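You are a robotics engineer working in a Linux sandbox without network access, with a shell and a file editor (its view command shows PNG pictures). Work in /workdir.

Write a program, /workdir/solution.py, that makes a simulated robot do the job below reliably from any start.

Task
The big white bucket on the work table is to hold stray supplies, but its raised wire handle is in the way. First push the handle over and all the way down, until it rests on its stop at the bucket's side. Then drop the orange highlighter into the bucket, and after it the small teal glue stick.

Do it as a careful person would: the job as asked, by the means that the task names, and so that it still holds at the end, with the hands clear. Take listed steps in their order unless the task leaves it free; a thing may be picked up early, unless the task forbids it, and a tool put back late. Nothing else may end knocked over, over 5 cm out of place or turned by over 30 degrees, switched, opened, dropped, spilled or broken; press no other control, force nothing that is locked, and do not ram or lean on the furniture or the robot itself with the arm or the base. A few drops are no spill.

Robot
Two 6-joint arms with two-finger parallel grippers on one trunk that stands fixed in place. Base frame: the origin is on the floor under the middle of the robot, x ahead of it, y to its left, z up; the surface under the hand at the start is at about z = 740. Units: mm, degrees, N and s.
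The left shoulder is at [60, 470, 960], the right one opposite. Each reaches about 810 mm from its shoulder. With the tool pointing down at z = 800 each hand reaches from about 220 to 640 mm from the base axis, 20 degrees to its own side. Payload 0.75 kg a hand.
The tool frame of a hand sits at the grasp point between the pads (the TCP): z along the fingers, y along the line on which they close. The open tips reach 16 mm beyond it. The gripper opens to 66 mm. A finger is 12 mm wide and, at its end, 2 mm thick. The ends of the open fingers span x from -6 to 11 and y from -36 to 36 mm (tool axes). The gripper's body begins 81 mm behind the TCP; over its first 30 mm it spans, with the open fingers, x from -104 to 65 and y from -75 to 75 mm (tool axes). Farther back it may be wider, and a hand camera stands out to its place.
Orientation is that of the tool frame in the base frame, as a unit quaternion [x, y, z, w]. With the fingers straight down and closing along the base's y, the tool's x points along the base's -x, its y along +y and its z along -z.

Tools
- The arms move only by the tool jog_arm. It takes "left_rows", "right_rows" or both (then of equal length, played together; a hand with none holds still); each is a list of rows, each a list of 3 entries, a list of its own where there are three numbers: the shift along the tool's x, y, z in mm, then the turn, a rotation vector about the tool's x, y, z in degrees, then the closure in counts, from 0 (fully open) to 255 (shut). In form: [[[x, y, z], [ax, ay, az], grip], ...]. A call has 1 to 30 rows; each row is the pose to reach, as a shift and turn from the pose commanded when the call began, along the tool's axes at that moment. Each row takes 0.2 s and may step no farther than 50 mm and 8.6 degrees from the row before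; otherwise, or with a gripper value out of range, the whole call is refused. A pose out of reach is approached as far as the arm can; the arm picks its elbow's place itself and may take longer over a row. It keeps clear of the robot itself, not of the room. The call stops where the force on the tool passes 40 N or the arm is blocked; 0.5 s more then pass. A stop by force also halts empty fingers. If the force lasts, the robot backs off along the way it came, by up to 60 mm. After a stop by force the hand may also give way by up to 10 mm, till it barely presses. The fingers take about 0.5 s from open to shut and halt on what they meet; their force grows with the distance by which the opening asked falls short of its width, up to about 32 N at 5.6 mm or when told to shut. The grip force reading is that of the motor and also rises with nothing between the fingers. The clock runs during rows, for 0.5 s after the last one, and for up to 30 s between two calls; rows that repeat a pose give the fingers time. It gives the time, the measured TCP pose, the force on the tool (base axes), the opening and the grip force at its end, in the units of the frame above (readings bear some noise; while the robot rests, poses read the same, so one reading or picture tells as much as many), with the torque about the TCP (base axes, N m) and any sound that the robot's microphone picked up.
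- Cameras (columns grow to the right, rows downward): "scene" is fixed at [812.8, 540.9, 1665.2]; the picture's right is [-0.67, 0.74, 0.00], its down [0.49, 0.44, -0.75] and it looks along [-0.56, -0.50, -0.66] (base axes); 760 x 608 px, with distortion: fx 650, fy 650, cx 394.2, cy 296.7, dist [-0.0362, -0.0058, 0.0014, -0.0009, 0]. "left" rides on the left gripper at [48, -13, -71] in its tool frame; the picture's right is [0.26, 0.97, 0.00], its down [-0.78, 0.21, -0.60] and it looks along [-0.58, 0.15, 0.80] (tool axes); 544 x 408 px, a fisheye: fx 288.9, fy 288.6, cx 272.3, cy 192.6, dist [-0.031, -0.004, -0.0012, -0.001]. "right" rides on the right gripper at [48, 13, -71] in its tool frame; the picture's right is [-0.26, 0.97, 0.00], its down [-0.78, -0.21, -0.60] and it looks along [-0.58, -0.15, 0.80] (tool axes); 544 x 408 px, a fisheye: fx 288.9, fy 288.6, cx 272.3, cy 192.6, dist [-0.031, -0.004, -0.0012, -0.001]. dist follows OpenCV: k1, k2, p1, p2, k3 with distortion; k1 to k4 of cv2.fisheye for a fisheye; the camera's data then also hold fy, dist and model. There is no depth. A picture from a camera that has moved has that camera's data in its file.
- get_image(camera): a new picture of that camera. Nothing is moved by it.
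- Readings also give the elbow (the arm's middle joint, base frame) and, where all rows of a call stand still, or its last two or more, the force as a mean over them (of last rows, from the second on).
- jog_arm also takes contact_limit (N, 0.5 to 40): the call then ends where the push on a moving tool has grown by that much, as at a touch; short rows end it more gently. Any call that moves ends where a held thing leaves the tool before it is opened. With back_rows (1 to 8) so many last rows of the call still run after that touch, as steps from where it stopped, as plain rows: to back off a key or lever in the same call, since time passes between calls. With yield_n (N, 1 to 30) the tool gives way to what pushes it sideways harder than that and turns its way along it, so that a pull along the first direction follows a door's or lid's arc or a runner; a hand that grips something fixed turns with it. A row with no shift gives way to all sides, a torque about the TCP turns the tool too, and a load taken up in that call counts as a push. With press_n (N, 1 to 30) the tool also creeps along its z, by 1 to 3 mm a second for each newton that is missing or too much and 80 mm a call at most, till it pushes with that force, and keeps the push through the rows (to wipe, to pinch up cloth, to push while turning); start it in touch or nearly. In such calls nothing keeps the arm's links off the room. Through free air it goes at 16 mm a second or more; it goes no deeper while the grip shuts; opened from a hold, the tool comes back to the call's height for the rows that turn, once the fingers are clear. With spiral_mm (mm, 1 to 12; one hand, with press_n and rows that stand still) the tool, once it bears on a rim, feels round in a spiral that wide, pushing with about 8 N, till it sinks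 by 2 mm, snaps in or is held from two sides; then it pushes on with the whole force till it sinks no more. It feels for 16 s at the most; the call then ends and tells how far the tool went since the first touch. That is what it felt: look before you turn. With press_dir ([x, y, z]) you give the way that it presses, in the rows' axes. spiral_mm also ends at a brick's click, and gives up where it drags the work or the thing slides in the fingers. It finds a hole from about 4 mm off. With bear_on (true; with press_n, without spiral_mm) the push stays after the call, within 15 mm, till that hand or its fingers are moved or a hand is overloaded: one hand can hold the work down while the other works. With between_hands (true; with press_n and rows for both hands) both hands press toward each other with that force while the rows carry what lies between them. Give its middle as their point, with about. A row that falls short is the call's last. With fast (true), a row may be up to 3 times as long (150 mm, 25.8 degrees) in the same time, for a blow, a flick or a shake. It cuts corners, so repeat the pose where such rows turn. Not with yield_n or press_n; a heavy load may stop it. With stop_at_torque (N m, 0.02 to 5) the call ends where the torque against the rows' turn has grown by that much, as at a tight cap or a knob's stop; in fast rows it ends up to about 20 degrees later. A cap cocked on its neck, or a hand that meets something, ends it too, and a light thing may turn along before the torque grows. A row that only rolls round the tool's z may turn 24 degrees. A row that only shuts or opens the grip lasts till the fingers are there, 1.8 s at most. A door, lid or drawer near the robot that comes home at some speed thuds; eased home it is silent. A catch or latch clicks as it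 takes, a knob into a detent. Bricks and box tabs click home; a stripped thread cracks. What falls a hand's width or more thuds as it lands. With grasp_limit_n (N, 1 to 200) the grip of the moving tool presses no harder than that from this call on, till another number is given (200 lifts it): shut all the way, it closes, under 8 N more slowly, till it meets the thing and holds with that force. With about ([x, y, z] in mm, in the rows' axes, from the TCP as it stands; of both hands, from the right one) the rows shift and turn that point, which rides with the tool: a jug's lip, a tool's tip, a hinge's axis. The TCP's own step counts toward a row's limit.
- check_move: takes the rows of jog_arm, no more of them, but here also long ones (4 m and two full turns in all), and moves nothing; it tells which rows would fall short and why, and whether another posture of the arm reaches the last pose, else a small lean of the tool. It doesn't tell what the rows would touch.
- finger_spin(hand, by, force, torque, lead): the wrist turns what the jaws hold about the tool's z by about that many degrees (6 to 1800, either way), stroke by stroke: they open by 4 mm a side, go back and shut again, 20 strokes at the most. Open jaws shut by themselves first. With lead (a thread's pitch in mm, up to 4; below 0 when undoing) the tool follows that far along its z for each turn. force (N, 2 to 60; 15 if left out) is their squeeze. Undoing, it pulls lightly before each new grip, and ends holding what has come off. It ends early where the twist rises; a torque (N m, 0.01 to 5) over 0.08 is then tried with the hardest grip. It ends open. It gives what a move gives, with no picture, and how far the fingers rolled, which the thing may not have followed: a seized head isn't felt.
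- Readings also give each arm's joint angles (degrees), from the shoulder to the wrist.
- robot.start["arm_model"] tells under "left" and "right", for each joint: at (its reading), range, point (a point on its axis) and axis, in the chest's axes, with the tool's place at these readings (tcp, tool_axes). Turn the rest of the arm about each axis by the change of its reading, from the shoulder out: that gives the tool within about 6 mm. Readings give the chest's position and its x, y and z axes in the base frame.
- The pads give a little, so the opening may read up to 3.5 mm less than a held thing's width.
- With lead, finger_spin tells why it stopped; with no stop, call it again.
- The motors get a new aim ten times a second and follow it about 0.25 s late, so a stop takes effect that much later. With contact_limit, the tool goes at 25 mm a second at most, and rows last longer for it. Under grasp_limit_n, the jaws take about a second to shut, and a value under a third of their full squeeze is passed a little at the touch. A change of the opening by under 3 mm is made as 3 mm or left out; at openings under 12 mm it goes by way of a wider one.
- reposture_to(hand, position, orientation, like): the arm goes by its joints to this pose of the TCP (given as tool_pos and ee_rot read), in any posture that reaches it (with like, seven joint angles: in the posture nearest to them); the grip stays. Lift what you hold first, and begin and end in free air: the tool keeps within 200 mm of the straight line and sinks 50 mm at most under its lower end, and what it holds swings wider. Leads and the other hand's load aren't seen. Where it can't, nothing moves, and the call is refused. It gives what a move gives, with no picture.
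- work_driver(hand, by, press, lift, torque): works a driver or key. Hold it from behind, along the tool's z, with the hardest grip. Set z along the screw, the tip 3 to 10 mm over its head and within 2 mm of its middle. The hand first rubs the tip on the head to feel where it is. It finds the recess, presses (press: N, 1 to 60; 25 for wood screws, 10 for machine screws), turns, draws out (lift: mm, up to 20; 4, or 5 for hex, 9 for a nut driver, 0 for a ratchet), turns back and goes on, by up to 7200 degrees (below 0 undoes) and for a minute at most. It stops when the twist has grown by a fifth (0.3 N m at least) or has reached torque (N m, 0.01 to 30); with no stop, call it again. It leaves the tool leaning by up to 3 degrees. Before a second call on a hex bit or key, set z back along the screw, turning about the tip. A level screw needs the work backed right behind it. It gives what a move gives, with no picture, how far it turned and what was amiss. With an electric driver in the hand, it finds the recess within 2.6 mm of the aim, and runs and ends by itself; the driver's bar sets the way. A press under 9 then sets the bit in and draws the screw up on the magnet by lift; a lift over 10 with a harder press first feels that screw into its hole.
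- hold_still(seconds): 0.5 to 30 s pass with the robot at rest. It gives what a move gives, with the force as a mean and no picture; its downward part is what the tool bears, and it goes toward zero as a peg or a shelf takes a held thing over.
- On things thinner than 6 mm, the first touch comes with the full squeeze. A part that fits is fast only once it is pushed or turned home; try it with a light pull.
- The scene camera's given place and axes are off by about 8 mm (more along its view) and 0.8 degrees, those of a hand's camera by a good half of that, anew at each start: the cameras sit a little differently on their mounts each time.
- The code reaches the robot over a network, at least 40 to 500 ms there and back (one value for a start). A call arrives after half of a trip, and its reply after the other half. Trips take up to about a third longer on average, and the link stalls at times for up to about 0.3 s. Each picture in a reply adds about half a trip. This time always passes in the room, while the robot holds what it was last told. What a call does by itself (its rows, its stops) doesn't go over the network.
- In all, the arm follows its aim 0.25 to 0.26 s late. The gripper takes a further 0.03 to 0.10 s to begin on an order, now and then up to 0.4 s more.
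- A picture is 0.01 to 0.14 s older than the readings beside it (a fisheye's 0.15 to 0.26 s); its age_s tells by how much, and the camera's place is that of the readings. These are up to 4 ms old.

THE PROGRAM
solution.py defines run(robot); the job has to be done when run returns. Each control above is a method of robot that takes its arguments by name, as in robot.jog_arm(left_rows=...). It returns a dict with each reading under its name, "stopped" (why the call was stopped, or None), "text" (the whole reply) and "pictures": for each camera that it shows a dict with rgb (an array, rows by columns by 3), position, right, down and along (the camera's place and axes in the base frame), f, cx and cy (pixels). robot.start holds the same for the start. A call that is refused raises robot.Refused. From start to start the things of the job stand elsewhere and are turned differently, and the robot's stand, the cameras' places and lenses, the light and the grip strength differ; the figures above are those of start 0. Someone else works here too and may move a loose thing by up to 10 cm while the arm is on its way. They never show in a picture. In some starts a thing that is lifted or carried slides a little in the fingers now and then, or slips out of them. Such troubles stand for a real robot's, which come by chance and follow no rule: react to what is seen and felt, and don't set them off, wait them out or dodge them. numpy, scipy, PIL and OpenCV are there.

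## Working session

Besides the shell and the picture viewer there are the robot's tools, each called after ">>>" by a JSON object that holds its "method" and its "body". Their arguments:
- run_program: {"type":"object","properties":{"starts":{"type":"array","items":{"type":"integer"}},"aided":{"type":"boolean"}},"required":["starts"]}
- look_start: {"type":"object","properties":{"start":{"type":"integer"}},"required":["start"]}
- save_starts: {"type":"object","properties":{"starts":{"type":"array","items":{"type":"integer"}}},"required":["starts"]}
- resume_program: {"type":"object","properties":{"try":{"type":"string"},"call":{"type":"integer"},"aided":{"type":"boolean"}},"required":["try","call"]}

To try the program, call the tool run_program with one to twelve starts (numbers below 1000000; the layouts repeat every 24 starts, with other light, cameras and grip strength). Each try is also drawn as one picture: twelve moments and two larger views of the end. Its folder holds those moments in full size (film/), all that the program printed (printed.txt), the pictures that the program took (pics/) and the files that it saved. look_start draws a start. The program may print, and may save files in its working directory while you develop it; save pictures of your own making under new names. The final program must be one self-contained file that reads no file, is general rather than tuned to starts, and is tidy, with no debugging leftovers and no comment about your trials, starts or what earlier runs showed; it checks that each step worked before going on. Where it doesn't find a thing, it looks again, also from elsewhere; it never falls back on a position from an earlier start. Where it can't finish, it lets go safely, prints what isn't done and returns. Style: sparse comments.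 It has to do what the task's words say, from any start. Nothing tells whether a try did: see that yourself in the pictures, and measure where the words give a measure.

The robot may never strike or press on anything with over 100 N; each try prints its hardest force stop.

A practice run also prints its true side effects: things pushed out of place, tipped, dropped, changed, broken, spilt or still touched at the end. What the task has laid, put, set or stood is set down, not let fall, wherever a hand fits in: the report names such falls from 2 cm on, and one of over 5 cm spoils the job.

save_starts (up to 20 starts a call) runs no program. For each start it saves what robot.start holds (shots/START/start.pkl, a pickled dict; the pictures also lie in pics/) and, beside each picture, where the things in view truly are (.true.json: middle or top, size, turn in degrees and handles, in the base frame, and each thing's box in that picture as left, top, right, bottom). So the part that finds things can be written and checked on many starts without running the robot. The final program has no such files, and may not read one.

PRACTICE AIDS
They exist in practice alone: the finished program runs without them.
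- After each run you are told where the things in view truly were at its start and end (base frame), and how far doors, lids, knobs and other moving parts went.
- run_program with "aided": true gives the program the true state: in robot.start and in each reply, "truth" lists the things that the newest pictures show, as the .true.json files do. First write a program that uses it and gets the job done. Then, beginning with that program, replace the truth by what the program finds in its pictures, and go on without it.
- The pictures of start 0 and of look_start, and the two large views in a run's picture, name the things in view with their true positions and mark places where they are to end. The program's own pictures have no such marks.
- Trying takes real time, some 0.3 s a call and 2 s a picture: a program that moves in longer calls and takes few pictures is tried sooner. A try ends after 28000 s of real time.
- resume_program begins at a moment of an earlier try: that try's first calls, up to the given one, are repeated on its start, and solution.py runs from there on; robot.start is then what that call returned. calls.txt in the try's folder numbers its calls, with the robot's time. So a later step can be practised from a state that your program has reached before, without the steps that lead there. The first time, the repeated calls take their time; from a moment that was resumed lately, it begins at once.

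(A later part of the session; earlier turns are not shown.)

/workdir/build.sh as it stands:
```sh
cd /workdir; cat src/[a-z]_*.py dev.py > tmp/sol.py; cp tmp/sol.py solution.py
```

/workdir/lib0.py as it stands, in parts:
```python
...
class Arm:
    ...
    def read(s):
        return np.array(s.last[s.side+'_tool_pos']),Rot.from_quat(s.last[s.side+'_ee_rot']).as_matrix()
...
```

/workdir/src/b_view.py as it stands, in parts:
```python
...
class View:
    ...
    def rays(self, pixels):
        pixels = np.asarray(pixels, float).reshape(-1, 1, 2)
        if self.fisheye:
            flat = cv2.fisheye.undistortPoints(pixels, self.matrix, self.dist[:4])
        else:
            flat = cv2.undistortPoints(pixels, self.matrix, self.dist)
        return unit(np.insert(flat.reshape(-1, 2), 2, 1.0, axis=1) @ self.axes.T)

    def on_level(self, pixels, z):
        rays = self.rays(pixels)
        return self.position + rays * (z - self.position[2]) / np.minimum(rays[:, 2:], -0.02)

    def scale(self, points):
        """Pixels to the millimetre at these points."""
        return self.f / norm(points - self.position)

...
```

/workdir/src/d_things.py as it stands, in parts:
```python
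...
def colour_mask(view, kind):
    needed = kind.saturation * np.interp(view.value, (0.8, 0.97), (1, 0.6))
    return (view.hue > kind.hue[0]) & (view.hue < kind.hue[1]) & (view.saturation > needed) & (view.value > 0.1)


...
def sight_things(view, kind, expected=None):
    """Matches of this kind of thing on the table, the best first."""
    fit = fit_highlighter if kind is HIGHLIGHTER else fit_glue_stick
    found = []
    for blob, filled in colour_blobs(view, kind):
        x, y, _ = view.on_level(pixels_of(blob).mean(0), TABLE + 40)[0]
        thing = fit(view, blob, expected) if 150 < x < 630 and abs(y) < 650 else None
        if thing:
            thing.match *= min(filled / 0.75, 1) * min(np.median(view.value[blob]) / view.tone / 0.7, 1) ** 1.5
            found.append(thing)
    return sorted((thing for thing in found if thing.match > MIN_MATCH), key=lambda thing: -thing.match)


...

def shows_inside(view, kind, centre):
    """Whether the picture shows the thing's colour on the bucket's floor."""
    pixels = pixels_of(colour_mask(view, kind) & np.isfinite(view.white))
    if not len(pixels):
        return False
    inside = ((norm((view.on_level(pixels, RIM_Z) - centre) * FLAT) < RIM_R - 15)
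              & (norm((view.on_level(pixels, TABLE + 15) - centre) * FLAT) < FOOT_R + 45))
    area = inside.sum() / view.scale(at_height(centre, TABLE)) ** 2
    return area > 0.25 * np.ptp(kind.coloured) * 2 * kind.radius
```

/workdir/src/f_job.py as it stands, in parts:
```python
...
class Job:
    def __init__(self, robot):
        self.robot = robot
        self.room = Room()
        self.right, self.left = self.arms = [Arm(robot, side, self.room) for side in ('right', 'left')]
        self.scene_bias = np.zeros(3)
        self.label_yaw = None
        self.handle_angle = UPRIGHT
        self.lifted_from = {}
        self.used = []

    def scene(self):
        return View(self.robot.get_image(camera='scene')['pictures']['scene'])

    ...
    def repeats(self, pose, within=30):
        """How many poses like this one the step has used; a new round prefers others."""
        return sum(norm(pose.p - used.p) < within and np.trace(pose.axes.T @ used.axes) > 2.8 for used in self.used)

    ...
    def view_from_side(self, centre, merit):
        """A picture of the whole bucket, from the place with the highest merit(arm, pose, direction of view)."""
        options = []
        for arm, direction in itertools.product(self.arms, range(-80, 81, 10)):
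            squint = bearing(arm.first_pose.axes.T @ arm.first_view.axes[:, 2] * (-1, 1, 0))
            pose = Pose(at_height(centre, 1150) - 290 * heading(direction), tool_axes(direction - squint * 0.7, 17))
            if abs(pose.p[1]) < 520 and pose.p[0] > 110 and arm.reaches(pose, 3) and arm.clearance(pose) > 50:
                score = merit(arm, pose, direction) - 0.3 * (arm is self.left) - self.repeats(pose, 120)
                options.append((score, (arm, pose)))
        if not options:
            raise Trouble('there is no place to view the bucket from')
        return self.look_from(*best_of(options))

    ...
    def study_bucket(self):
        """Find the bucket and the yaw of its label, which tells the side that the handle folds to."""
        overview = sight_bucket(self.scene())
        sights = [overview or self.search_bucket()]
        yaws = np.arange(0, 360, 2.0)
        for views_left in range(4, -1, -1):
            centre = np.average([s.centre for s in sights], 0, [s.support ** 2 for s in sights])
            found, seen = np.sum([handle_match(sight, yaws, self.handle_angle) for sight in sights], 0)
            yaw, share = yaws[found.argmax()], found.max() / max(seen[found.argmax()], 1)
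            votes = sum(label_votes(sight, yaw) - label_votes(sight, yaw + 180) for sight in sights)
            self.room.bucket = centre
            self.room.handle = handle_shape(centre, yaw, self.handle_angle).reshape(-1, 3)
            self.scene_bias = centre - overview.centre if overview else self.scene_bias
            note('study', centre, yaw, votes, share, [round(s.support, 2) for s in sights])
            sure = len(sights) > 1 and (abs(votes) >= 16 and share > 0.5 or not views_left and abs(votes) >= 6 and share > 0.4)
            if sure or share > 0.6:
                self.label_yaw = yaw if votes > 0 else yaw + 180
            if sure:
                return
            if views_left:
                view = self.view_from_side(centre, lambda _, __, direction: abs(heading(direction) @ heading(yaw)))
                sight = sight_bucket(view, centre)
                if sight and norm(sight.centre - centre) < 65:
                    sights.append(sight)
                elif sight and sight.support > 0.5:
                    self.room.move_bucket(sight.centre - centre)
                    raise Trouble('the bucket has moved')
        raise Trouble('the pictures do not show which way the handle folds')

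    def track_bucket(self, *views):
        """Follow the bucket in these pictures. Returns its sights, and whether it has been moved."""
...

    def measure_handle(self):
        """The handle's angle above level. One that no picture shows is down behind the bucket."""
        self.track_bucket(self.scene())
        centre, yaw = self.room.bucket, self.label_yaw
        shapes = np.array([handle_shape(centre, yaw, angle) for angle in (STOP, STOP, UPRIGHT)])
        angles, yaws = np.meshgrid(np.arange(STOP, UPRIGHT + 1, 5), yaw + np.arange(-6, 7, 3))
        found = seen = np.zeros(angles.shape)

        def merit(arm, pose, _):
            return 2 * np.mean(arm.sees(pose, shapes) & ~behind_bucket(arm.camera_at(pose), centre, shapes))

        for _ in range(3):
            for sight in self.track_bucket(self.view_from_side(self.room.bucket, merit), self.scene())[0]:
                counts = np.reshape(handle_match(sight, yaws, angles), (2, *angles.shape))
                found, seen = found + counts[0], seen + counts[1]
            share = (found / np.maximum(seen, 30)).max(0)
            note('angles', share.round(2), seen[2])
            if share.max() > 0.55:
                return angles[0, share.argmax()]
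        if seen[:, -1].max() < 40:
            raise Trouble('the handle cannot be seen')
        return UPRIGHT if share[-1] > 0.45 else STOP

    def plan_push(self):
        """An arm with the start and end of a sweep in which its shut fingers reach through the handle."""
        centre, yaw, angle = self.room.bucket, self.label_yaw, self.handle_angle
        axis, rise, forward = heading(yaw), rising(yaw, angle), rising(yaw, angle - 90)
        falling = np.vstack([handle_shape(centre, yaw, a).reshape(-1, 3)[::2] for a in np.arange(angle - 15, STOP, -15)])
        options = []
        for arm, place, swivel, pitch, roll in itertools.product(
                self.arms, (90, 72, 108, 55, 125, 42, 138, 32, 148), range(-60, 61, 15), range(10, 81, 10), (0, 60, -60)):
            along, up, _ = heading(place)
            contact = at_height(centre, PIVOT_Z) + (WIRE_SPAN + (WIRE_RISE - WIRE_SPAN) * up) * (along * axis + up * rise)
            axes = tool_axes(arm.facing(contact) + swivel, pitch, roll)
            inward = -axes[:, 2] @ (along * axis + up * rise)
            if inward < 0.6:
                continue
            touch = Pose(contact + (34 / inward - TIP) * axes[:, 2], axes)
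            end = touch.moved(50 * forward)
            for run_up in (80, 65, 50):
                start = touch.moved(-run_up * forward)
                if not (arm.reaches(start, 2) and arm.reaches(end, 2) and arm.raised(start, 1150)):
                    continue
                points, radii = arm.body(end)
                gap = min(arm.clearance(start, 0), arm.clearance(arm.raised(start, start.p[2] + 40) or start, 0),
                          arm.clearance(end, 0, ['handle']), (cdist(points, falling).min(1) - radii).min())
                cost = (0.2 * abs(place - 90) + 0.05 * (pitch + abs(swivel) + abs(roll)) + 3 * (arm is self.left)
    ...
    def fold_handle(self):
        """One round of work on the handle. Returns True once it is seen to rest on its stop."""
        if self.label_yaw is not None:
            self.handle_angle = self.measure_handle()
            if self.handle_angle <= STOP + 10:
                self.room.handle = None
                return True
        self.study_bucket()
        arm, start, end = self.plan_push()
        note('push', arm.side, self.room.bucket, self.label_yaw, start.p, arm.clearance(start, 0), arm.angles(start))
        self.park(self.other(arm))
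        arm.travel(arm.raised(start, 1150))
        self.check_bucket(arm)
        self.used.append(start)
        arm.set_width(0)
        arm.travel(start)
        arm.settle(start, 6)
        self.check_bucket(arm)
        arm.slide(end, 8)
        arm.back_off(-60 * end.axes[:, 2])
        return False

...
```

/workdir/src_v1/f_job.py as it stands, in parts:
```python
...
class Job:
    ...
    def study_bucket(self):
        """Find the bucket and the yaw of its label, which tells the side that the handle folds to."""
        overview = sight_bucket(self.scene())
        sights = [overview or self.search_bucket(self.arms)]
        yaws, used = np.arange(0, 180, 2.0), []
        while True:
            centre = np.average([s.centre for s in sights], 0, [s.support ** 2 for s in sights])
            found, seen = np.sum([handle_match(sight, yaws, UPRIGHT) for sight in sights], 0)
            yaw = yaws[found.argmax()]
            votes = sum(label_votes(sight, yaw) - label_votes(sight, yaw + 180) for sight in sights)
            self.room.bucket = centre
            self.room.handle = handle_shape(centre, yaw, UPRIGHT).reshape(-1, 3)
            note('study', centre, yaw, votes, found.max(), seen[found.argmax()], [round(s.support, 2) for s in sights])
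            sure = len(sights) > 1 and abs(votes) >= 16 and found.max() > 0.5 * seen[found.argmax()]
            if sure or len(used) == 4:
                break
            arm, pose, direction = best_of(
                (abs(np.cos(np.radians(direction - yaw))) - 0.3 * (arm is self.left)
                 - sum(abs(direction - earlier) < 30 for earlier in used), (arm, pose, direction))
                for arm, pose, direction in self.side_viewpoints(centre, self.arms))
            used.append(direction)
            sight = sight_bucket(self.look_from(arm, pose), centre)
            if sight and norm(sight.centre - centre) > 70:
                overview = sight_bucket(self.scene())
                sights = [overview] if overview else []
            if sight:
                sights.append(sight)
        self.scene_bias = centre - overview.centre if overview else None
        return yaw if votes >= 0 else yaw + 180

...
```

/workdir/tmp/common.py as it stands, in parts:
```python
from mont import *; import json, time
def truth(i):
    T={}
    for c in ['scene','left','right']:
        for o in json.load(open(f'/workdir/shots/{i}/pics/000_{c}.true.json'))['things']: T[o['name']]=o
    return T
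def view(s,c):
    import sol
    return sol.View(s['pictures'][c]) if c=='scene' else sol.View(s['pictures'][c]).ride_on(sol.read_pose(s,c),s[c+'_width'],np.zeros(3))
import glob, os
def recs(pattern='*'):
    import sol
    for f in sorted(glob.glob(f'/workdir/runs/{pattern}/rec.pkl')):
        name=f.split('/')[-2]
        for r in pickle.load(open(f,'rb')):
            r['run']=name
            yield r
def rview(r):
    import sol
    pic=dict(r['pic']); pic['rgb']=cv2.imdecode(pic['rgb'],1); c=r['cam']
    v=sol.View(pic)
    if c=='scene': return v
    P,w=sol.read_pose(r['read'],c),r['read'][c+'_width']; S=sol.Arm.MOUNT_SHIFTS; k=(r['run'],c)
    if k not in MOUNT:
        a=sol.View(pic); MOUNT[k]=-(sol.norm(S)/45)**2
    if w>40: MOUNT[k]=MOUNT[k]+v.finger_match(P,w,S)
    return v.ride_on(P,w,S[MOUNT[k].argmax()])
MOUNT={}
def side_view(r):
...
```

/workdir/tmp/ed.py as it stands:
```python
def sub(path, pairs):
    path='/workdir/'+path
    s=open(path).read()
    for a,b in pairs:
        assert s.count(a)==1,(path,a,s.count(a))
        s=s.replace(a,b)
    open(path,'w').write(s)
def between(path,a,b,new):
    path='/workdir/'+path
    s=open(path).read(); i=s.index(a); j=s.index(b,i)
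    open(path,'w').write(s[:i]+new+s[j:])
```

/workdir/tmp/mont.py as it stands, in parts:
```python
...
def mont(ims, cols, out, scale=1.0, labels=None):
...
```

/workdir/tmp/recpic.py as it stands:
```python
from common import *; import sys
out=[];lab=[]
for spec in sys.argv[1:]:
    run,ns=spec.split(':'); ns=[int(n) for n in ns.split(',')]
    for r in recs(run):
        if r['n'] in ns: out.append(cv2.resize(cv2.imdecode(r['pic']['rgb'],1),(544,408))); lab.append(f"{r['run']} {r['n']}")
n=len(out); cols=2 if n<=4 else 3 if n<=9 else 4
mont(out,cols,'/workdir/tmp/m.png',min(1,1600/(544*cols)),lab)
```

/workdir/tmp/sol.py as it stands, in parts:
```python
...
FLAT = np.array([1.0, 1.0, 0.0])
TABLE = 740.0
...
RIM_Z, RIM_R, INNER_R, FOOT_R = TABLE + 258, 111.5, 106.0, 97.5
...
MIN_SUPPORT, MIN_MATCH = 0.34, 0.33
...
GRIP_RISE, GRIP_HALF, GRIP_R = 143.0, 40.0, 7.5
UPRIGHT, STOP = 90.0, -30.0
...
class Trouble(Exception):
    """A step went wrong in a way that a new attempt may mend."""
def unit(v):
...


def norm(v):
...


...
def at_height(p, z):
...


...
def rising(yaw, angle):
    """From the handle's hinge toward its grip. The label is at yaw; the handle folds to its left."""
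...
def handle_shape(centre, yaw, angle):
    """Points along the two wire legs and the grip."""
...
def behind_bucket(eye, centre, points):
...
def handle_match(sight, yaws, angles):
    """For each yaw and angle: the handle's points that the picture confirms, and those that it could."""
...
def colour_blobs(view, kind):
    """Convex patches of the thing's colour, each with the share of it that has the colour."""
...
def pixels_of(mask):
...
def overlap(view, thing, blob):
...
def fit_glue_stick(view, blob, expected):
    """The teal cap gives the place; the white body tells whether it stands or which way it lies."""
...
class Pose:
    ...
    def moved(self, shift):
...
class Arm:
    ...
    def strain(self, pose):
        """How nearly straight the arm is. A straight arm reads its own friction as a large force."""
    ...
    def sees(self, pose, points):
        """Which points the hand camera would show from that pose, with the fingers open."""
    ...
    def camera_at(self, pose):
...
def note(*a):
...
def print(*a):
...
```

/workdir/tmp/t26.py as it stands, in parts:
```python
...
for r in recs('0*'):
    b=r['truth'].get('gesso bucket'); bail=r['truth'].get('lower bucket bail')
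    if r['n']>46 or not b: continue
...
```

```bash
cd /workdir; cd tmp && python t27.py
```

```text
005_start0  30 r sens 0.88 seen 23.0 best -35 [0.33 0.37 0.49 0.48 0.38 0.2  0.12 0.08 0.07] rest 0.24
005_start0  33 r sens 0.88 seen 32.0 best -35 [0.3  0.34 0.74 0.65 0.1  0.06 0.15 0.22 0.16] rest 0.40
005_start0  37 l sens 0.18 seen 48.0 best -30 [0.65 0.61 0.75 0.86 0.86 0.77 0.69 0.31 0.26] rest 0.50
005_start0  38 s sens 0.64 seen 40.0 best -30 [0.29 0.58 0.71 0.87 0.6  0.58 0.39 0.34 0.28] rest 0.35
006_start1  32 r sens 0.22 seen 48.0 best -25 [0.56 0.58 0.62 0.64 0.68 0.56 0.32 0.12 0.11] rest 0.57
006_start1  35 r sens 0.15 seen 47.0 best -40 [0.75 0.77 0.76 0.74 0.65 0.56 0.5  0.17 0.15] rest 0.54
006_start1  39 l sens 0.84 seen 35.0 best -30 [0.24 0.26 0.81 0.89 0.75 0.26 0.13 0.11 0.16] rest 0.38
006_start1  40 s sens 0.95 seen 3.0 best 30 [0.08 0.11 0.16 0.13 0.12 0.07 0.06 0.04 0.04] rest 0.47
006_start12 24 r sens 0.43 seen 45.0 best -30 [0.71 0.71 0.85 0.88 0.8  0.73 0.62 0.4  0.22] rest 0.49
006_start12 28 l sens 0.97 seen 18.0 best -30 [0.14 0.24 0.33 0.58 0.49 0.27 0.25 0.11 0.08] rest 0.47
006_start12 29 s sens 0.62 seen 19.0 best -30 [0.05 0.1  0.6  0.63 0.19 0.06 0.05 0.05 0.07] rest 0.33
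006_start18 19 r sens 1.00 seen 0.0 best 15 [0.03 0.   0.   0.   0.   0.   0.   0.   0.  ] rest 0.52
006_start18 22 r sens 1.00 seen 1.0 best 40 [0.   0.03 0.03 0.03 0.03 0.02 0.   0.   0.  ] rest 0.35
006_start18 26 l sens 0.98 seen 15.0 best -35 [0.18 0.22 0.3  0.3  0.24 0.25 0.14 0.07 0.08] rest 0.18
006_start18 31 l sens 0.99 seen 21.0 best 35 [0.12 0.19 0.3  0.37 0.35 0.25 0.15 0.34 0.25] rest 0.57
006_start2  18 r sens 0.93 seen 19.0 best -30 [0.22 0.31 0.41 0.53 0.36 0.23 0.1  0.07 0.01] rest 0.45
006_start2  22 l sens 0.28 seen 46.0 best -30 [0.7  0.76 0.8  0.85 0.82 0.72 0.7  0.4  0.28] rest 0.53
006_start2  23 s sens 0.93 seen 3.0 best 0 [0.12 0.11 0.12 0.15 0.11 0.1  0.07 0.07 0.08] rest 0.59
006_start7  17 r sens 1.00 seen 0.0 best 25 [0.03 0.03 0.03 0.   0.   0.01 0.   0.   0.  ] rest 0.35
006_start7  21 l sens 0.89 seen 32.0 best -30 [0.11 0.29 0.3  0.75 0.33 0.21 0.18 0.19 0.12] rest 0.57
006_start7  22 s sens 0.85 seen 17.0 best -30 [0.21 0.22 0.29 0.36 0.31 0.25 0.24 0.36 0.22] rest 0.36
008_start12 21 r sens 0.31 seen 39.0 best -30 [0.79 0.87 0.86 0.93 0.84 0.84 0.78 0.32 0.28] rest 0.62
008_start12 22 s sens 0.62 seen 19.0 best -30 [0.06 0.1  0.59 0.63 0.2  0.06 0.06 0.06 0.08] rest 0.32
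008_start17 18 r sens 0.46 seen 44.0 best -35 [0.34 0.34 0.53 0.53 0.44 0.49 0.49 0.39 0.29] rest 0.41
008_start17 19 s sens 0.45 seen 44.0 best -30 [0.34 0.31 0.34 0.4  0.36 0.31 0.22 0.19 0.18] rest 0.36
008_start17 22 r sens 0.14 seen 42.0 best -15 [0.49 0.44 0.4  0.22 0.23 0.42 0.55 0.53 0.4 ] rest 0.32
008_start17 27 l sens 0.38 seen 46.0 best -30 [0.45 0.51 0.66 0.68 0.61 0.57 0.54 0.3  0.16] rest 0.41
008_start3  19 r sens 0.76 seen 36.0 best -30 [0.53 0.88 0.85 0.94 0.72 0.36 0.17 0.15 0.12] rest 0.43
008_start3  20 s sens 0.89 seen 15.0 best -30 [0.2  0.21 0.32 0.44 0.33 0.28 0.25 0.28 0.4 ] rest 0.39
008_start7  19 l sens 0.77 seen 38.0 best -30 [0.22 0.51 0.65 0.76 0.75 0.46 0.34 0.32 0.29] rest 0.39
008_start7  20 s sens 0.82 seen 15.0 best -30 [0.17 0.18 0.33 0.41 0.38 0.33 0.35 0.35 0.24] rest 0.28
016_start10 19 s sens 0.77 seen 35.0 best -35 [0.16 0.39 0.89 0.89 0.81 0.33 0.09 0.07 0.08] rest 0.34
016_start10 23 r sens 1.00 seen 8.0 best 50 [0.13 0.19 0.19 0.22 0.2  0.26 0.15 0.15 0.14] rest 0.50
016_start15 18 s sens 0.95 seen 15.0 best 55 [0.23 0.2  0.23 0.43 0.43 0.3  0.2  0.23 0.28] rest 0.44
016_start15 22 r sens 0.37 seen 46.0 best -30 [0.6  0.61 0.59 0.66 0.64 0.65 0.58 0.37 0.14] rest 0.35
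016_start16 18 s sens 0.58 seen 38.0 best -35 [0.38 0.84 0.9  0.82 0.56 0.39 0.29 0.18 0.13] rest 0.30
016_start16 22 r sens 0.99 seen 10.0 best 10 [0.15 0.2  0.23 0.25 0.21 0.24 0.11 0.19 0.16] rest 0.67
016_start22 17 s sens 0.94 seen 15.0 best 65 [0.2  0.2  0.37 0.4  0.3  0.32 0.27 0.24 0.22] rest 0.51
016_start22 23 r sens 0.42 seen 45.0 best -25 [0.56 0.57 0.64 0.71 0.79 0.63 0.55 0.45 0.2 ] rest 0.39
016_start23 21 s sens 0.96 seen 10.0 best 5 [0.08 0.12 0.19 0.2  0.2  0.13 0.16 0.16 0.2 ] rest 0.48
016_start23 26 r sens 0.40 seen 35.0 best -30 [0.77 0.86 0.86 0.89 0.87 0.82 0.79 0.74 0.47] rest 0.48
016_start23 33 l sens 0.86 seen 31.0 best 70 [0.21 0.32 0.38 0.47 0.39 0.29 0.21 0.12 0.07] rest 0.51
016_start23 37 r sens 0.13 seen 44.0 best -30 [0.77 0.8  0.82 0.84 0.82 0.82 0.72 0.29 0.21] rest 0.40
016_start23 40 r sens 0.50 seen 43.0 best -30 [0.78 0.79 0.9  0.97 0.94 0.65 0.47 0.4  0.3 ] rest 0.40
016_start23 44 l sens 0.95 seen 23.0 best -30 [0.24 0.24 0.35 0.73 0.54 0.31 0.27 0.24 0.14] rest 0.37
016_start5  20 s sens 0.17 seen 48.0 best -25 [0.77 0.77 0.77 0.71 0.82 0.79 0.61 0.25 0.2 ] rest 0.51
016_start5  24 r sens 0.31 seen 47.0 best -20 [0.5  0.42 0.35 0.49 0.68 0.69 0.58 0.54 0.17] rest 0.35
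016_start5  30 r sens 0.67 seen 31.0 best -25 [0.34 0.68 0.75 0.78 0.79 0.68 0.43 0.3  0.21] rest 0.47
016_start6  21 s sens 0.38 seen 48.0 best -25 [0.49 0.56 0.72 0.76 0.82 0.77 0.57 0.18 0.17] rest 0.38
016_start6  25 r sens 0.37 seen 46.0 best -45 [0.5  0.49 0.4  0.39 0.48 0.49 0.44 0.47 0.3 ] rest 0.36
016_start9  19 s sens 0.61 seen 42.0 best -30 [0.32 0.61 0.75 0.77 0.56 0.43 0.38 0.3  0.21] rest 0.35
016_start9  24 r sens 0.96 seen 19.0 best -30 [0.04 0.21 0.22 0.34 0.28 0.32 0.34 0.2  0.2 ] rest 0.34
```

View /workdir/start0/pics/000_scene.png

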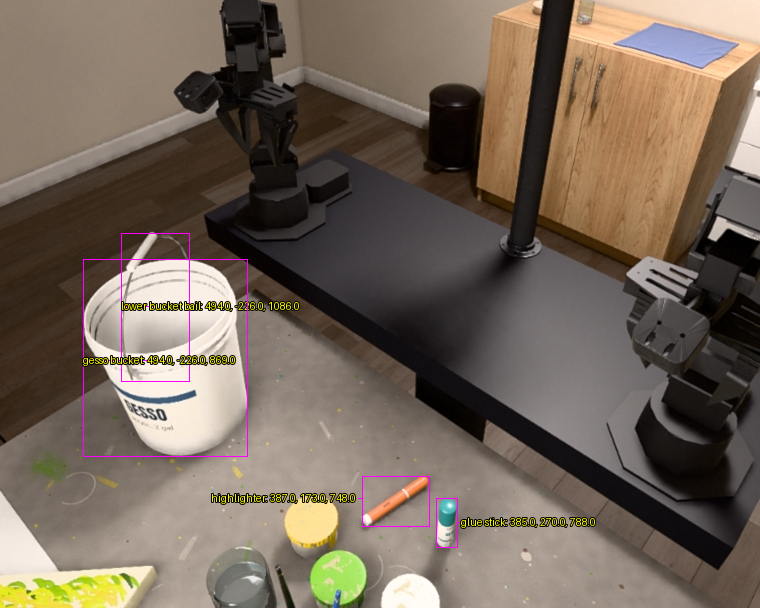

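```bash
cd /workdir/tmp && cat > e1.py <<'EOF'
from ed import *
between('src/f_job.py','    def measure_handle(self):','    def plan_push(self):','''    def measure_handle(self):
        """The handle's angle above level. One that no picture shows is down behind the bucket."""
        self.track_bucket(self.scene())
        centre, yaw = self.room.bucket, self.label_yaw
        shapes = np.array([handle_shape(centre, yaw, angle) for angle in (STOP, UPRIGHT)])
        angles, yaws = np.meshgrid(np.arange(STOP, UPRIGHT + 1, 5), yaw + np.arange(-6, 7, 3))
        found = seen = np.zeros(angles.shape)

        def merit(arm, pose, _):
            eye = arm.camera_at(pose)
            down, upright = np.mean(arm.sees(pose, shapes) & ~behind_bucket(eye, centre, shapes), (1, 2))
            side_on = norm(np.cross(unit(shapes[0, 2].mean(0) - eye), rising(yaw, STOP + 90)))
            return 2 * down * min(side_on / 0.7, 1) + 0.7 * upright

        for views_left in (2, 1, 0):
            for sight in self.track_bucket(self.view_from_side(self.room.bucket, merit), self.scene())[0]:
                counts = np.reshape(handle_match(sight, yaws, angles), (2, *angles.shape))
                found, seen = found + counts[0], seen + counts[1]
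            share = (found / np.maximum(seen, 30)).max(0)
            note('angles', share.round(2), seen[2])
            down, higher = share[:3].max(), share[4:].max()
            if down > max(0.55, higher + 0.08):
                return STOP
            if higher > max(0.7 if views_left else 0.55, down + 0.2):
                return angles[0, share.argmax()]
        if seen[:, -1].max() < 40:
            raise Trouble('the handle cannot be seen')
        return UPRIGHT if share[-1] > max(0.45, down) else STOP

''')
sub('src/f_job.py',[
('''    def plan_push(self):
''','''    def plan_push(self, angle):
'''),
('''        centre, yaw, angle = self.room.bucket, self.label_yaw, self.handle_angle
''','''        centre, yaw = self.room.bucket, self.label_yaw
'''),
('''for a in np.arange(angle - 15, STOP, -15)])
''','''for a in np.linspace(angle - 15, STOP + 15, 7)])
        sweep = min(50, GRIP_RISE * np.radians(angle - STOP) - 10)
'''),
('touch.moved(50 * forward)','touch.moved(sweep * forward)'),
('''        if self.label_yaw is not None:
            self.handle_angle = self.measure_handle()
            if self.handle_angle <= STOP + 10:
                self.room.handle = None
                return True
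        self.study_bucket()
        arm, start, end = self.plan_push()
''','''        angle = UPRIGHT if self.label_yaw is None else self.measure_handle()
        if angle == STOP:
            self.room.handle = None
            return True
        if angle > UPRIGHT - 10:
            self.study_bucket()
        self.room.handle = handle_shape(self.room.bucket, self.label_yaw, angle).reshape(-1, 3)
        arm, start, end = self.plan_push(angle)
'''),
('''        self.handle_angle = UPRIGHT
''',''),
('handle_match(sight, yaws, self.handle_angle)','handle_match(sight, yaws, UPRIGHT)'),
('handle_shape(centre, yaw, self.handle_angle)','handle_shape(centre, yaw, UPRIGHT)'),
('''        raise Trouble('the pictures do not show which way the handle folds')
''','''        found, seen = np.sum([handle_match(sight, yaws, STOP) for sight in sights], 0)
        if share < 0.45 and found.max() > 0.5 * seen[found.argmax()]:
            self.label_yaw = yaws[found.argmax()]
            raise Trouble('the handle is no longer upright')
        raise Trouble('the pictures do not show which way the handle folds')
'''),
("score = merit(arm, pose, direction) - 0.3 * (arm is self.left) - self.repeats(pose, 120)",
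 "cost = 0.3 * (arm is self.left) + 0.02 * arm.strain(pose) + self.repeats(pose, 120)"),
("options.append((score, (arm, pose)))","options.append((merit(arm, pose, direction) - cost, (arm, pose)))"),
])
EOF
python e1.py && cd .. && sh build.sh && cd tmp && python recpic.py 016_start15:92,100 016_start16:79,93 016_start10:94; grep -n "drop\|PRINT" ../runs/016_start15/log.txt | head; python - <<'EOF'
from common import *
for r in recs('016_start15'):
    if 80<r['n']<125: print(r['n'],r['cam'],r['read'].get(r['cam']+'_tool_pos'))
EOF
```

```text
25:[52 99s] drop right [35.14, 43.13, 51.14, -0.19, 65.73, 0.54] [3.0, -6.0, 945.0] [-0.44, -0.69, 940.41]
39:[84 160s] drop left [-54.1, 57.5, 25.1, 0.0, 37.4, -0.01] [-12.0, 2.0, 1064.0] [-12.04, 20.68, 1047.2]
44:[130 266s] PRINT Looking again: the teal glue stick was not found
47:[165 347s] PRINT Looking again: the teal glue stick was not found
50:[199 434s] PRINT Looking again: the teal glue stick was not found
53:[235 528s] PRINT Looking again: the teal glue stick was not found
56:[271 619s] PRINT Looking again: the teal glue stick was not found
59:[306 701s] PRINT Looking again: the teal glue stick was not found
62:[342 787s] PRINT Looking again: the teal glue stick was not found
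65:[376 867s] PRINT Looking again: the teal glue stick was not found
83 left [489.7, -119.8, 1056.9]
84 scene None
92 right [502.5, -212.9, 1060.9]
93 scene None
96 scene None
100 right [478.9, -181.5, 1060.3]
104 right [322.5, -90.5, 1051.9]
107 right [261.0, -283.5, 1050.1]
112 left [479.7, 115.9, 1060.9]
116 right [423.8, -379.6, 1051.9]
120 left [269.0, 245.5, 1062.0]
123 left [282.4, 426.3, 1053.6]
```

View /workdir/tmp/m.png

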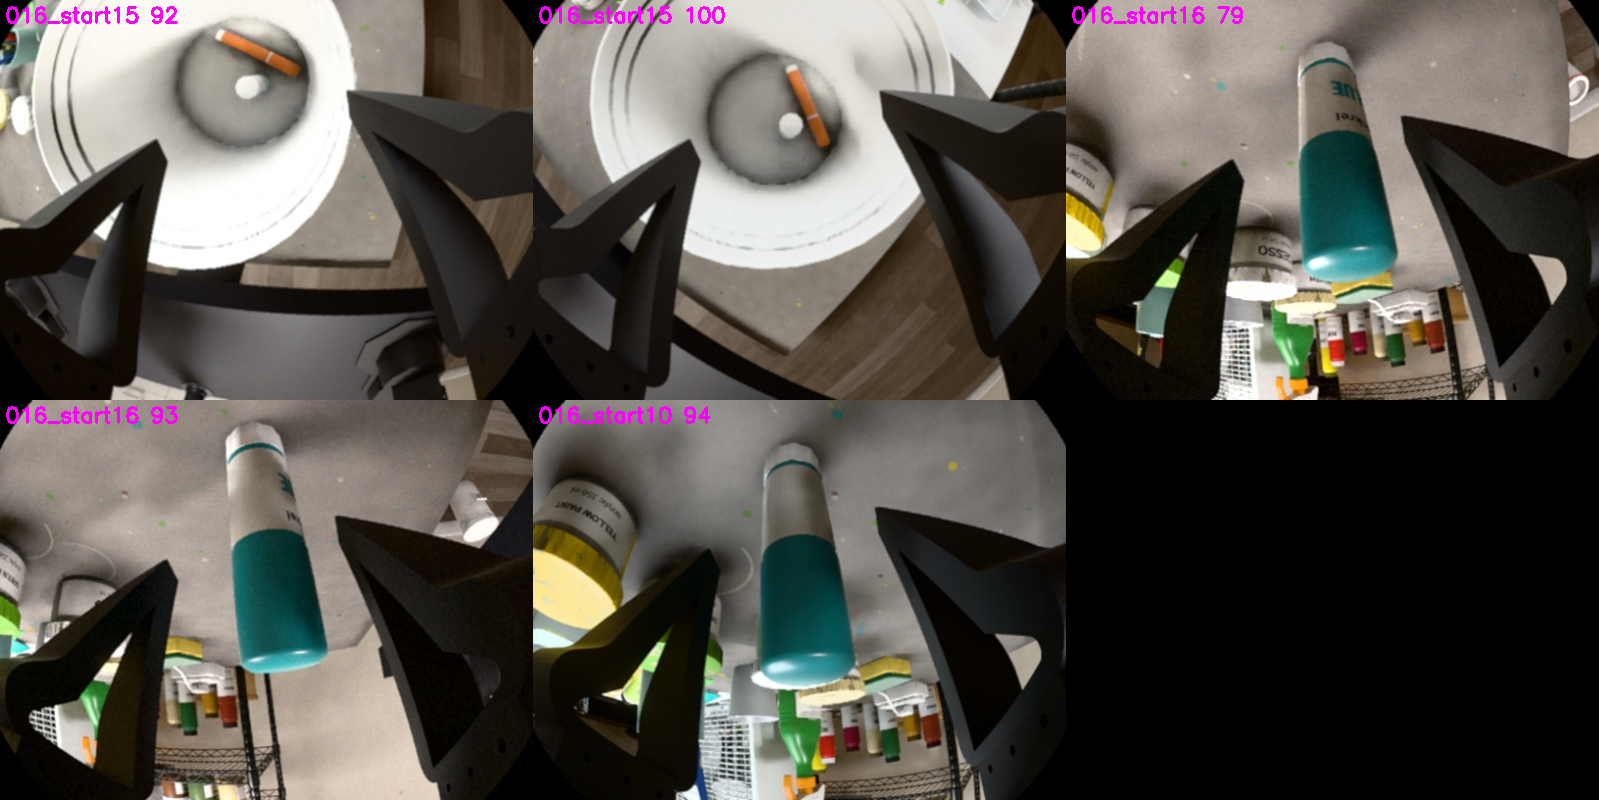

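```bash
cd /workdir && grep -v "track\|angles\|TEXT" runs/016_start16/log.txt | cut -c1-200 | tail -32; echo; grep -v "track\|angles\|TEXT" runs/016_start10/log.txt | cut -c1-200 | tail -22
```

```text
[38 72s] resight orange highlighter [243.7  -7.6 748.5] ax 93 L m0.86 err [ 6.7  3.4 -0.5]
[38 72s] grasp right [93.48, 0.0, -20.0, 0.0] 52
[43 81s] resight orange highlighter [244.   -8.1 748.5] ax 94 L m0.89 err [ 7.   2.9 -0.5]
[44 83s] first [-0.46, 0.83, 2.64] [-4.7, -0.36, -3.94]
[44 83s] down [-0.46, 0.83, 2.64] [-4.7, -0.36, -3.94]
[46 84s] resight orange highlighter [243.8  -6.5 748.5] ax 94 L m0.91 err [ 6.8  4.5 -0.5]
[46 84s] offset [-0.88, -4.43, 11.42]
[49 90s] sunk 11.5
[50 93s] sunk 0.0
[50 93s] touch [0.94, -0.08, -1.01] [-5.27, -0.28, -5.06] [-2.2, -5.5, 10.3]
[51 94s] width 14.6
[60 109s] drop right [18.53, 43.96, 48.04, 0.03, 78.0, -0.18] [11.0, 0.0, 964.0] [0.71, 1.21, 964.83]
[67 125s] found [332.3  98.1 788.5] ax 0 S m0.83 err [  0.3 -10.9   0.5]
[71 138s] resight teal glue stick [337.3 103.2 788.5] ax 0 S m0.82 err [ 5.3 -5.8  0.5]
[71 138s] grasp right [64.19, 20.0, 0.0, 0.0] 7
[75 144s] resight teal glue stick [336.2 103.8 788.5] ax 0 S m0.82 err [ 4.2 -5.2  0.5]
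[76 146s] first [2.29, 0.04, 4.5] [-3.47, -0.3, -4.4]
[77 148s] down [0.89, -0.66, 0.2] [-4.36, 0.36, -4.6]
[79 149s] resight teal glue stick None
[79 149s] PRINT Looking again: the teal glue stick is not where it was seen
[81 151s] found [331.9  98.  788.5] ax 0 S m0.83 err [ -0.1 -11.    0.5]
[85 160s] resight teal glue stick [338.4 104.3 788.5] ax 0 S m0.86 err [ 6.4 -4.7  0.5]
[85 160s] grasp right [94.14, 30.0, 0.0, 0.0] 18
[89 166s] resight teal glue stick [336.8 104.3 788.5] ax 0 S m0.80 err [ 4.8 -4.7  0.5]
[90 169s] first [2.03, 1.34, 4.0] [-4.14, 0.0, -3.3]
[91 170s] down [0.83, 0.14, -0.3] [-4.97, -0.14, -3.0]
[93 171s] resight teal glue stick [336.3 105.1 788.5] ax 0 S m0.36 err [ 4.3 -3.9  0.5]
[93 171s] offset [-1.25, 0.9, -0.45]
[94 173s] width 23.8
[103 188s] drop right [18.65, 46.33, 43.97, 0.01, 79.71, -0.06] [18.0, 4.0, 952.0] [-0.45, 1.51, 954.8]
[111 212s] PRINT Done
[111 212s] cpu 19.17

[63 128s] grasp left [-38.08, 0.0, 0.0, 0.0] 116
[68 136s] resight teal glue stick [379.9 222.9 788.5] ax 0 S m0.76 err [-8.1  4.9  0.5]
[69 139s] first [3.08, -3.15, 3.6] [-2.06, 0.9, -3.6]
[70 140s] down [-0.12, 0.25, -1.4] [-1.95, 0.65, -2.2]
[72 142s] resight teal glue stick [380.8 223.9 788.5] ax 0 S m0.78 err [-7.2  5.9  0.5]
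[72 142s] offset [-1.01, 1.01, -2.2]
[73 145s] width 21.1
[78 157s] sunk 17.6
[79 160s] sunk 0.0
[79 160s] set down [349.15, 100.98, 809.5] [2.85, -2.08, 0.5]
[83 170s] found [329.7  94.5 788.5] ax 0 S m0.83 err [-29.3   6.5   0.5]
[86 180s] resight teal glue stick [358.5  83.4 788.5] ax 0 S m0.88 err [-0.5 -4.6  0.5]
[86 180s] grasp right [61.65, 20.0, 0.0, 0.0] 59
[90 186s] resight teal glue stick [357.1  86.8 788.5] ax 0 S m0.81 err [-1.9 -1.2  0.5]
[91 190s] first [3.12, 1.3, 5.1] [-2.35, -1.37, -2.6]
[92 191s] down [1.02, 0.2, -0.7] [-3.37, -1.58, -1.9]
[94 192s] resight teal glue stick [358.6  87.3 788.5] ax 0 S m0.37 err [-0.4 -0.7  0.5]
[94 192s] offset [-2.11, -0.45, -2.1]
[95 195s] width 23.7
[105 214s] drop right [26.36, 41.75, 51.21, -0.0, 87.04, 0.01] [-4.0, 12.0, 951.0] [-2.77, -1.15, 949.05]
[111 228s] PRINT Done
[111 228s] cpu 20.57
```

```bash
cd /workdir/tmp && cat > t30.py <<'EOF'
from common import *; import sol
np.set_printoptions(precision=1,suppress=True,linewidth=220)
G=sol.GLUE_STICK
for run,ns in (('016_start16',(79,93)),('016_start10',(72,94))):
  for r in recs(run):
    if r['cam']=='scene': continue
    v=rview(r)
    if r['n'] not in ns: continue
    for blob,filled in sol.colour_blobs(v,G):
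        if blob.sum()<1500: continue
        t=sol.fit_glue_stick(v,blob,None)
        ray=v.rays(sol.pixels_of(blob).mean(0))[0]
        print(run,r['n'],t.centre,t.standing,'match %.2f ov %.2f filled %.2f bright %.2f'%(t.match,sol.overlap(v,t,blob),filled,np.median(v.value[blob])/v.tone),'dip %.0f'%np.degrees(np.arcsin(-ray[2])),v.position)
EOF
python t30.py
```

```text
016_start16 79 [331.1 105.4 788.5] True match 0.47 ov 0.88 filled 0.93 bright 0.49 dip 30 [293.1  51.1 856.7]
016_start16 93 [331.6 102.  788.5] True match 0.53 ov 0.85 filled 0.96 bright 0.52 dip 21 [326.   30.4 845.7]
016_start10 72 [386.4 224.5 788.5] True match 0.78 ov 0.86 filled 0.88 bright 0.74 dip 49 [339.  243.5 881.2]
016_start10 94 [358.3  88.4 788.5] True match 0.50 ov 0.94 filled 0.96 bright 0.57 dip 29 [315.4  35.2 856.7]
```

```bash
cd /workdir/tmp && cat > e2.py <<'EOF'
from ed import *
s=open('/workdir/src/d_things.py').read()
i=s.index('def shows_inside')
s=s[:i]+'''def shows_inside(view, kind, centre):
    """Whether the bucket's floor shows the thing's colour, or the white end of one that landed on its cap."""
    def area(mask, z):
        pixels = pixels_of(mask & np.isfinite(view.white))
        if not len(pixels):
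            return 0
        inside = ((norm((view.on_level(pixels, RIM_Z) - centre) * FLAT) < RIM_R - 15)
                  & (norm((view.on_level(pixels, z) - centre) * FLAT) < FOOT_R + 45))
        return inside.sum() / view.scale(at_height(centre, z)) ** 2

    if area(colour_mask(view, kind), TABLE + 15) > 0.25 * np.ptp(kind.coloured) * 2 * kind.radius:
        return True
    top = TABLE + kind.length
    small, large = (cv2.getStructuringElement(cv2.MORPH_ELLIPSE, (2 * round(r * view.scale(at_height(centre, top))) + 1,) * 2)
                    for r in (0.65 * kind.radius, 1.6 * kind.radius))
    bright = cv2.morphologyEx(np.nan_to_num(view.white), cv2.MORPH_TOPHAT, large) > 0.2
    discs = cv2.morphologyEx(bright.astype(np.uint8), cv2.MORPH_OPEN, small) > 0
    return kind.can_stand and area(discs, top) > kind.radius ** 2
'''
open('/workdir/src/d_things.py','w').write(s)
sub('src/d_things.py',[
('''            found.append(thing)
    return sorted((thing for thing in found if thing.match > MIN_MATCH), key=lambda thing: -thing.match)
''','''            awaited = expected is not None and norm(thing.centre - expected) < 20
            if thing.match > (MIN_MATCH / 2 if awaited else MIN_MATCH):
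                found.append(thing)
    return sorted(found, key=lambda thing: -thing.match)
''')])
EOF
python e2.py && cd .. && sh build.sh && cd tmp && cat > t31.py <<'EOF'
from common import *; import sol, dataclasses
G,H=sol.GLUE_STICK,sol.HIGHLIGHTER
G2=dataclasses.replace(G,hue=(400,401)); G3=dataclasses.replace(G,can_stand=False)
out=[];lab=[]
for r in recs('0*'):
    c=r['cam']; b=r['truth'].get('gesso bucket')
    if c=='scene' or not b: continue
    p=np.array(r['read'][c+'_tool_pos']); ctr=np.array(b['centre'])*sol.FLAT
    if not(1010<p[2]<1085 and r['read'][c+'_width']>60 and sol.norm((p-ctr)*sol.FLAT)<85): continue
    v=rview(r)
    res=[int(bool(sol.shows_inside(v,k,ctr))) for k in (H,G3,G2)]
    out.append(v.rgb[:,:,::1].copy()); lab.append(f"{r['run'][1:].replace('start','')} {r['n']} {res}")
print(len(out))
sel=list(range(len(out)))
import collections
seen=collections.Counter(); keep=[]
for i in sel:
    k=lab[i].split()[0]; seen[k]+=1
    if seen[k]<=3: keep.append(i)
print(lab)
mont([cv2.resize(out[i],(300,225)) for i in keep[-42:]],6,'/workdir/tmp/m.png',1,[lab[i] for i in keep[-42:]])
EOF
python t31.py
```

```text
40
['05_0 87 [1, 0, 1]', '05_0 132 [1, 1, 1]', '06_1 63 [1, 0, 1]', '06_1 85 [1, 1, 1]', '06_12 67 [1, 0, 1]', '06_18 93 [1, 0, 1]', '06_18 138 [1, 1, 1]', '06_2 72 [1, 0, 1]', '06_2 118 [1, 1, 1]', '08_12 53 [1, 0, 1]', '08_12 88 [1, 1, 1]', '08_17 64 [1, 0, 1]', '08_17 92 [1, 1, 1]', '08_3 61 [1, 0, 1]', '08_3 94 [1, 1, 1]', '08_7 85 [1, 0, 1]', '08_7 120 [1, 1, 1]', '16_10 58 [1, 0, 1]', '16_10 110 [1, 1, 1]', '16_15 58 [1, 0, 1]', '16_15 92 [1, 0, 1]', '16_15 100 [1, 0, 1]', '16_15 137 [1, 0, 1]', '16_15 171 [1, 0, 1]', '16_15 206 [1, 0, 1]', '16_15 242 [1, 0, 1]', '16_15 278 [1, 0, 1]', '16_15 313 [1, 0, 1]', '16_15 348 [1, 0, 1]',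 '16_15 383 [1, 0, 1]', '16_15 417 [1, 0, 1]', '16_15 451 [1, 0, 1]', '16_16 66 [1, 0, 1]', '16_16 109 [1, 1, 1]', '16_22 62 [1, 0, 1]', '16_22 93 [1, 1, 1]', '16_6 90 [1, 0, 1]', '16_6 121 [1, 1, 1]', '16_9 66 [1, 0, 1]', '16_9 136 [1, 1, 1]']
```

View /workdir/tmp/m.png

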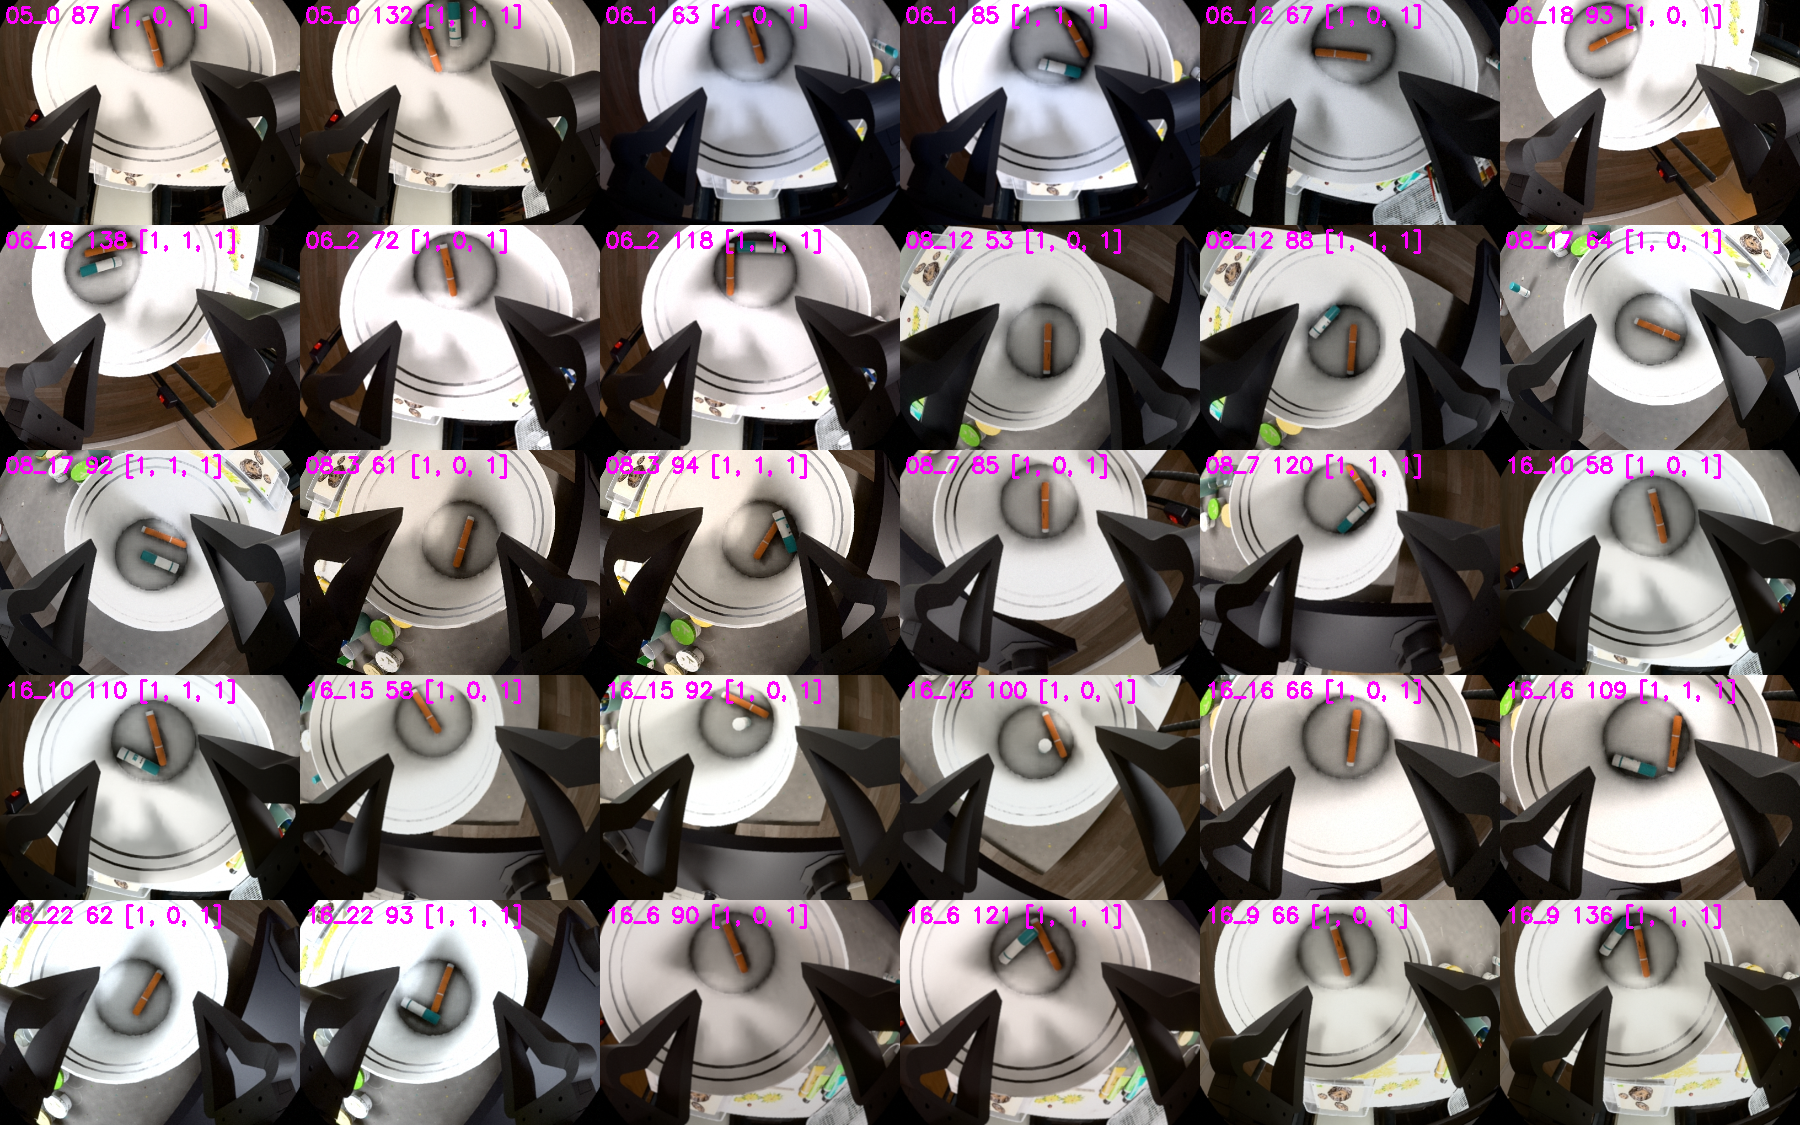

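```bash
cd /workdir/tmp && cat > t32.py <<'EOF'
from common import *; import sol, dataclasses
from sol import *
G=sol.GLUE_STICK
out=[];lab=[]
for r in recs('016*'):
    c=r['cam']; b=r['truth'].get('gesso bucket')
    if c=='scene' or not b: continue
    p=np.array(r['read'][c+'_tool_pos']); centre=np.array(b['centre'])*sol.FLAT
    if not(1010<p[2]<1085 and r['read'][c+'_width']>60 and sol.norm((p-centre)*sol.FLAT)<85) or r['n']>140: continue
    view=rview(r); kind=G
    top = TABLE + kind.length
    small, large = (cv2.getStructuringElement(cv2.MORPH_ELLIPSE, (2 * round(r * view.scale(at_height(centre, top))) + 1,) * 2)
                    for r in (0.65 * kind.radius, 1.6 * kind.radius))
    th=cv2.morphologyEx(np.nan_to_num(view.white), cv2.MORPH_TOPHAT, large)
    discs = cv2.morphologyEx((th>0.2).astype(np.uint8), cv2.MORPH_OPEN, small) > 0
    im=view.rgb.copy(); im[discs]=(255,0,0); out.append(im); lab.append(f"{r['run']} {r['n']}")
mont([cv2.resize(o,(400,300)) for o in out[:12]],4,'/workdir/tmp/m.png',1,lab[:12])
EOF
python t32.py
```

```text
(no output)
```

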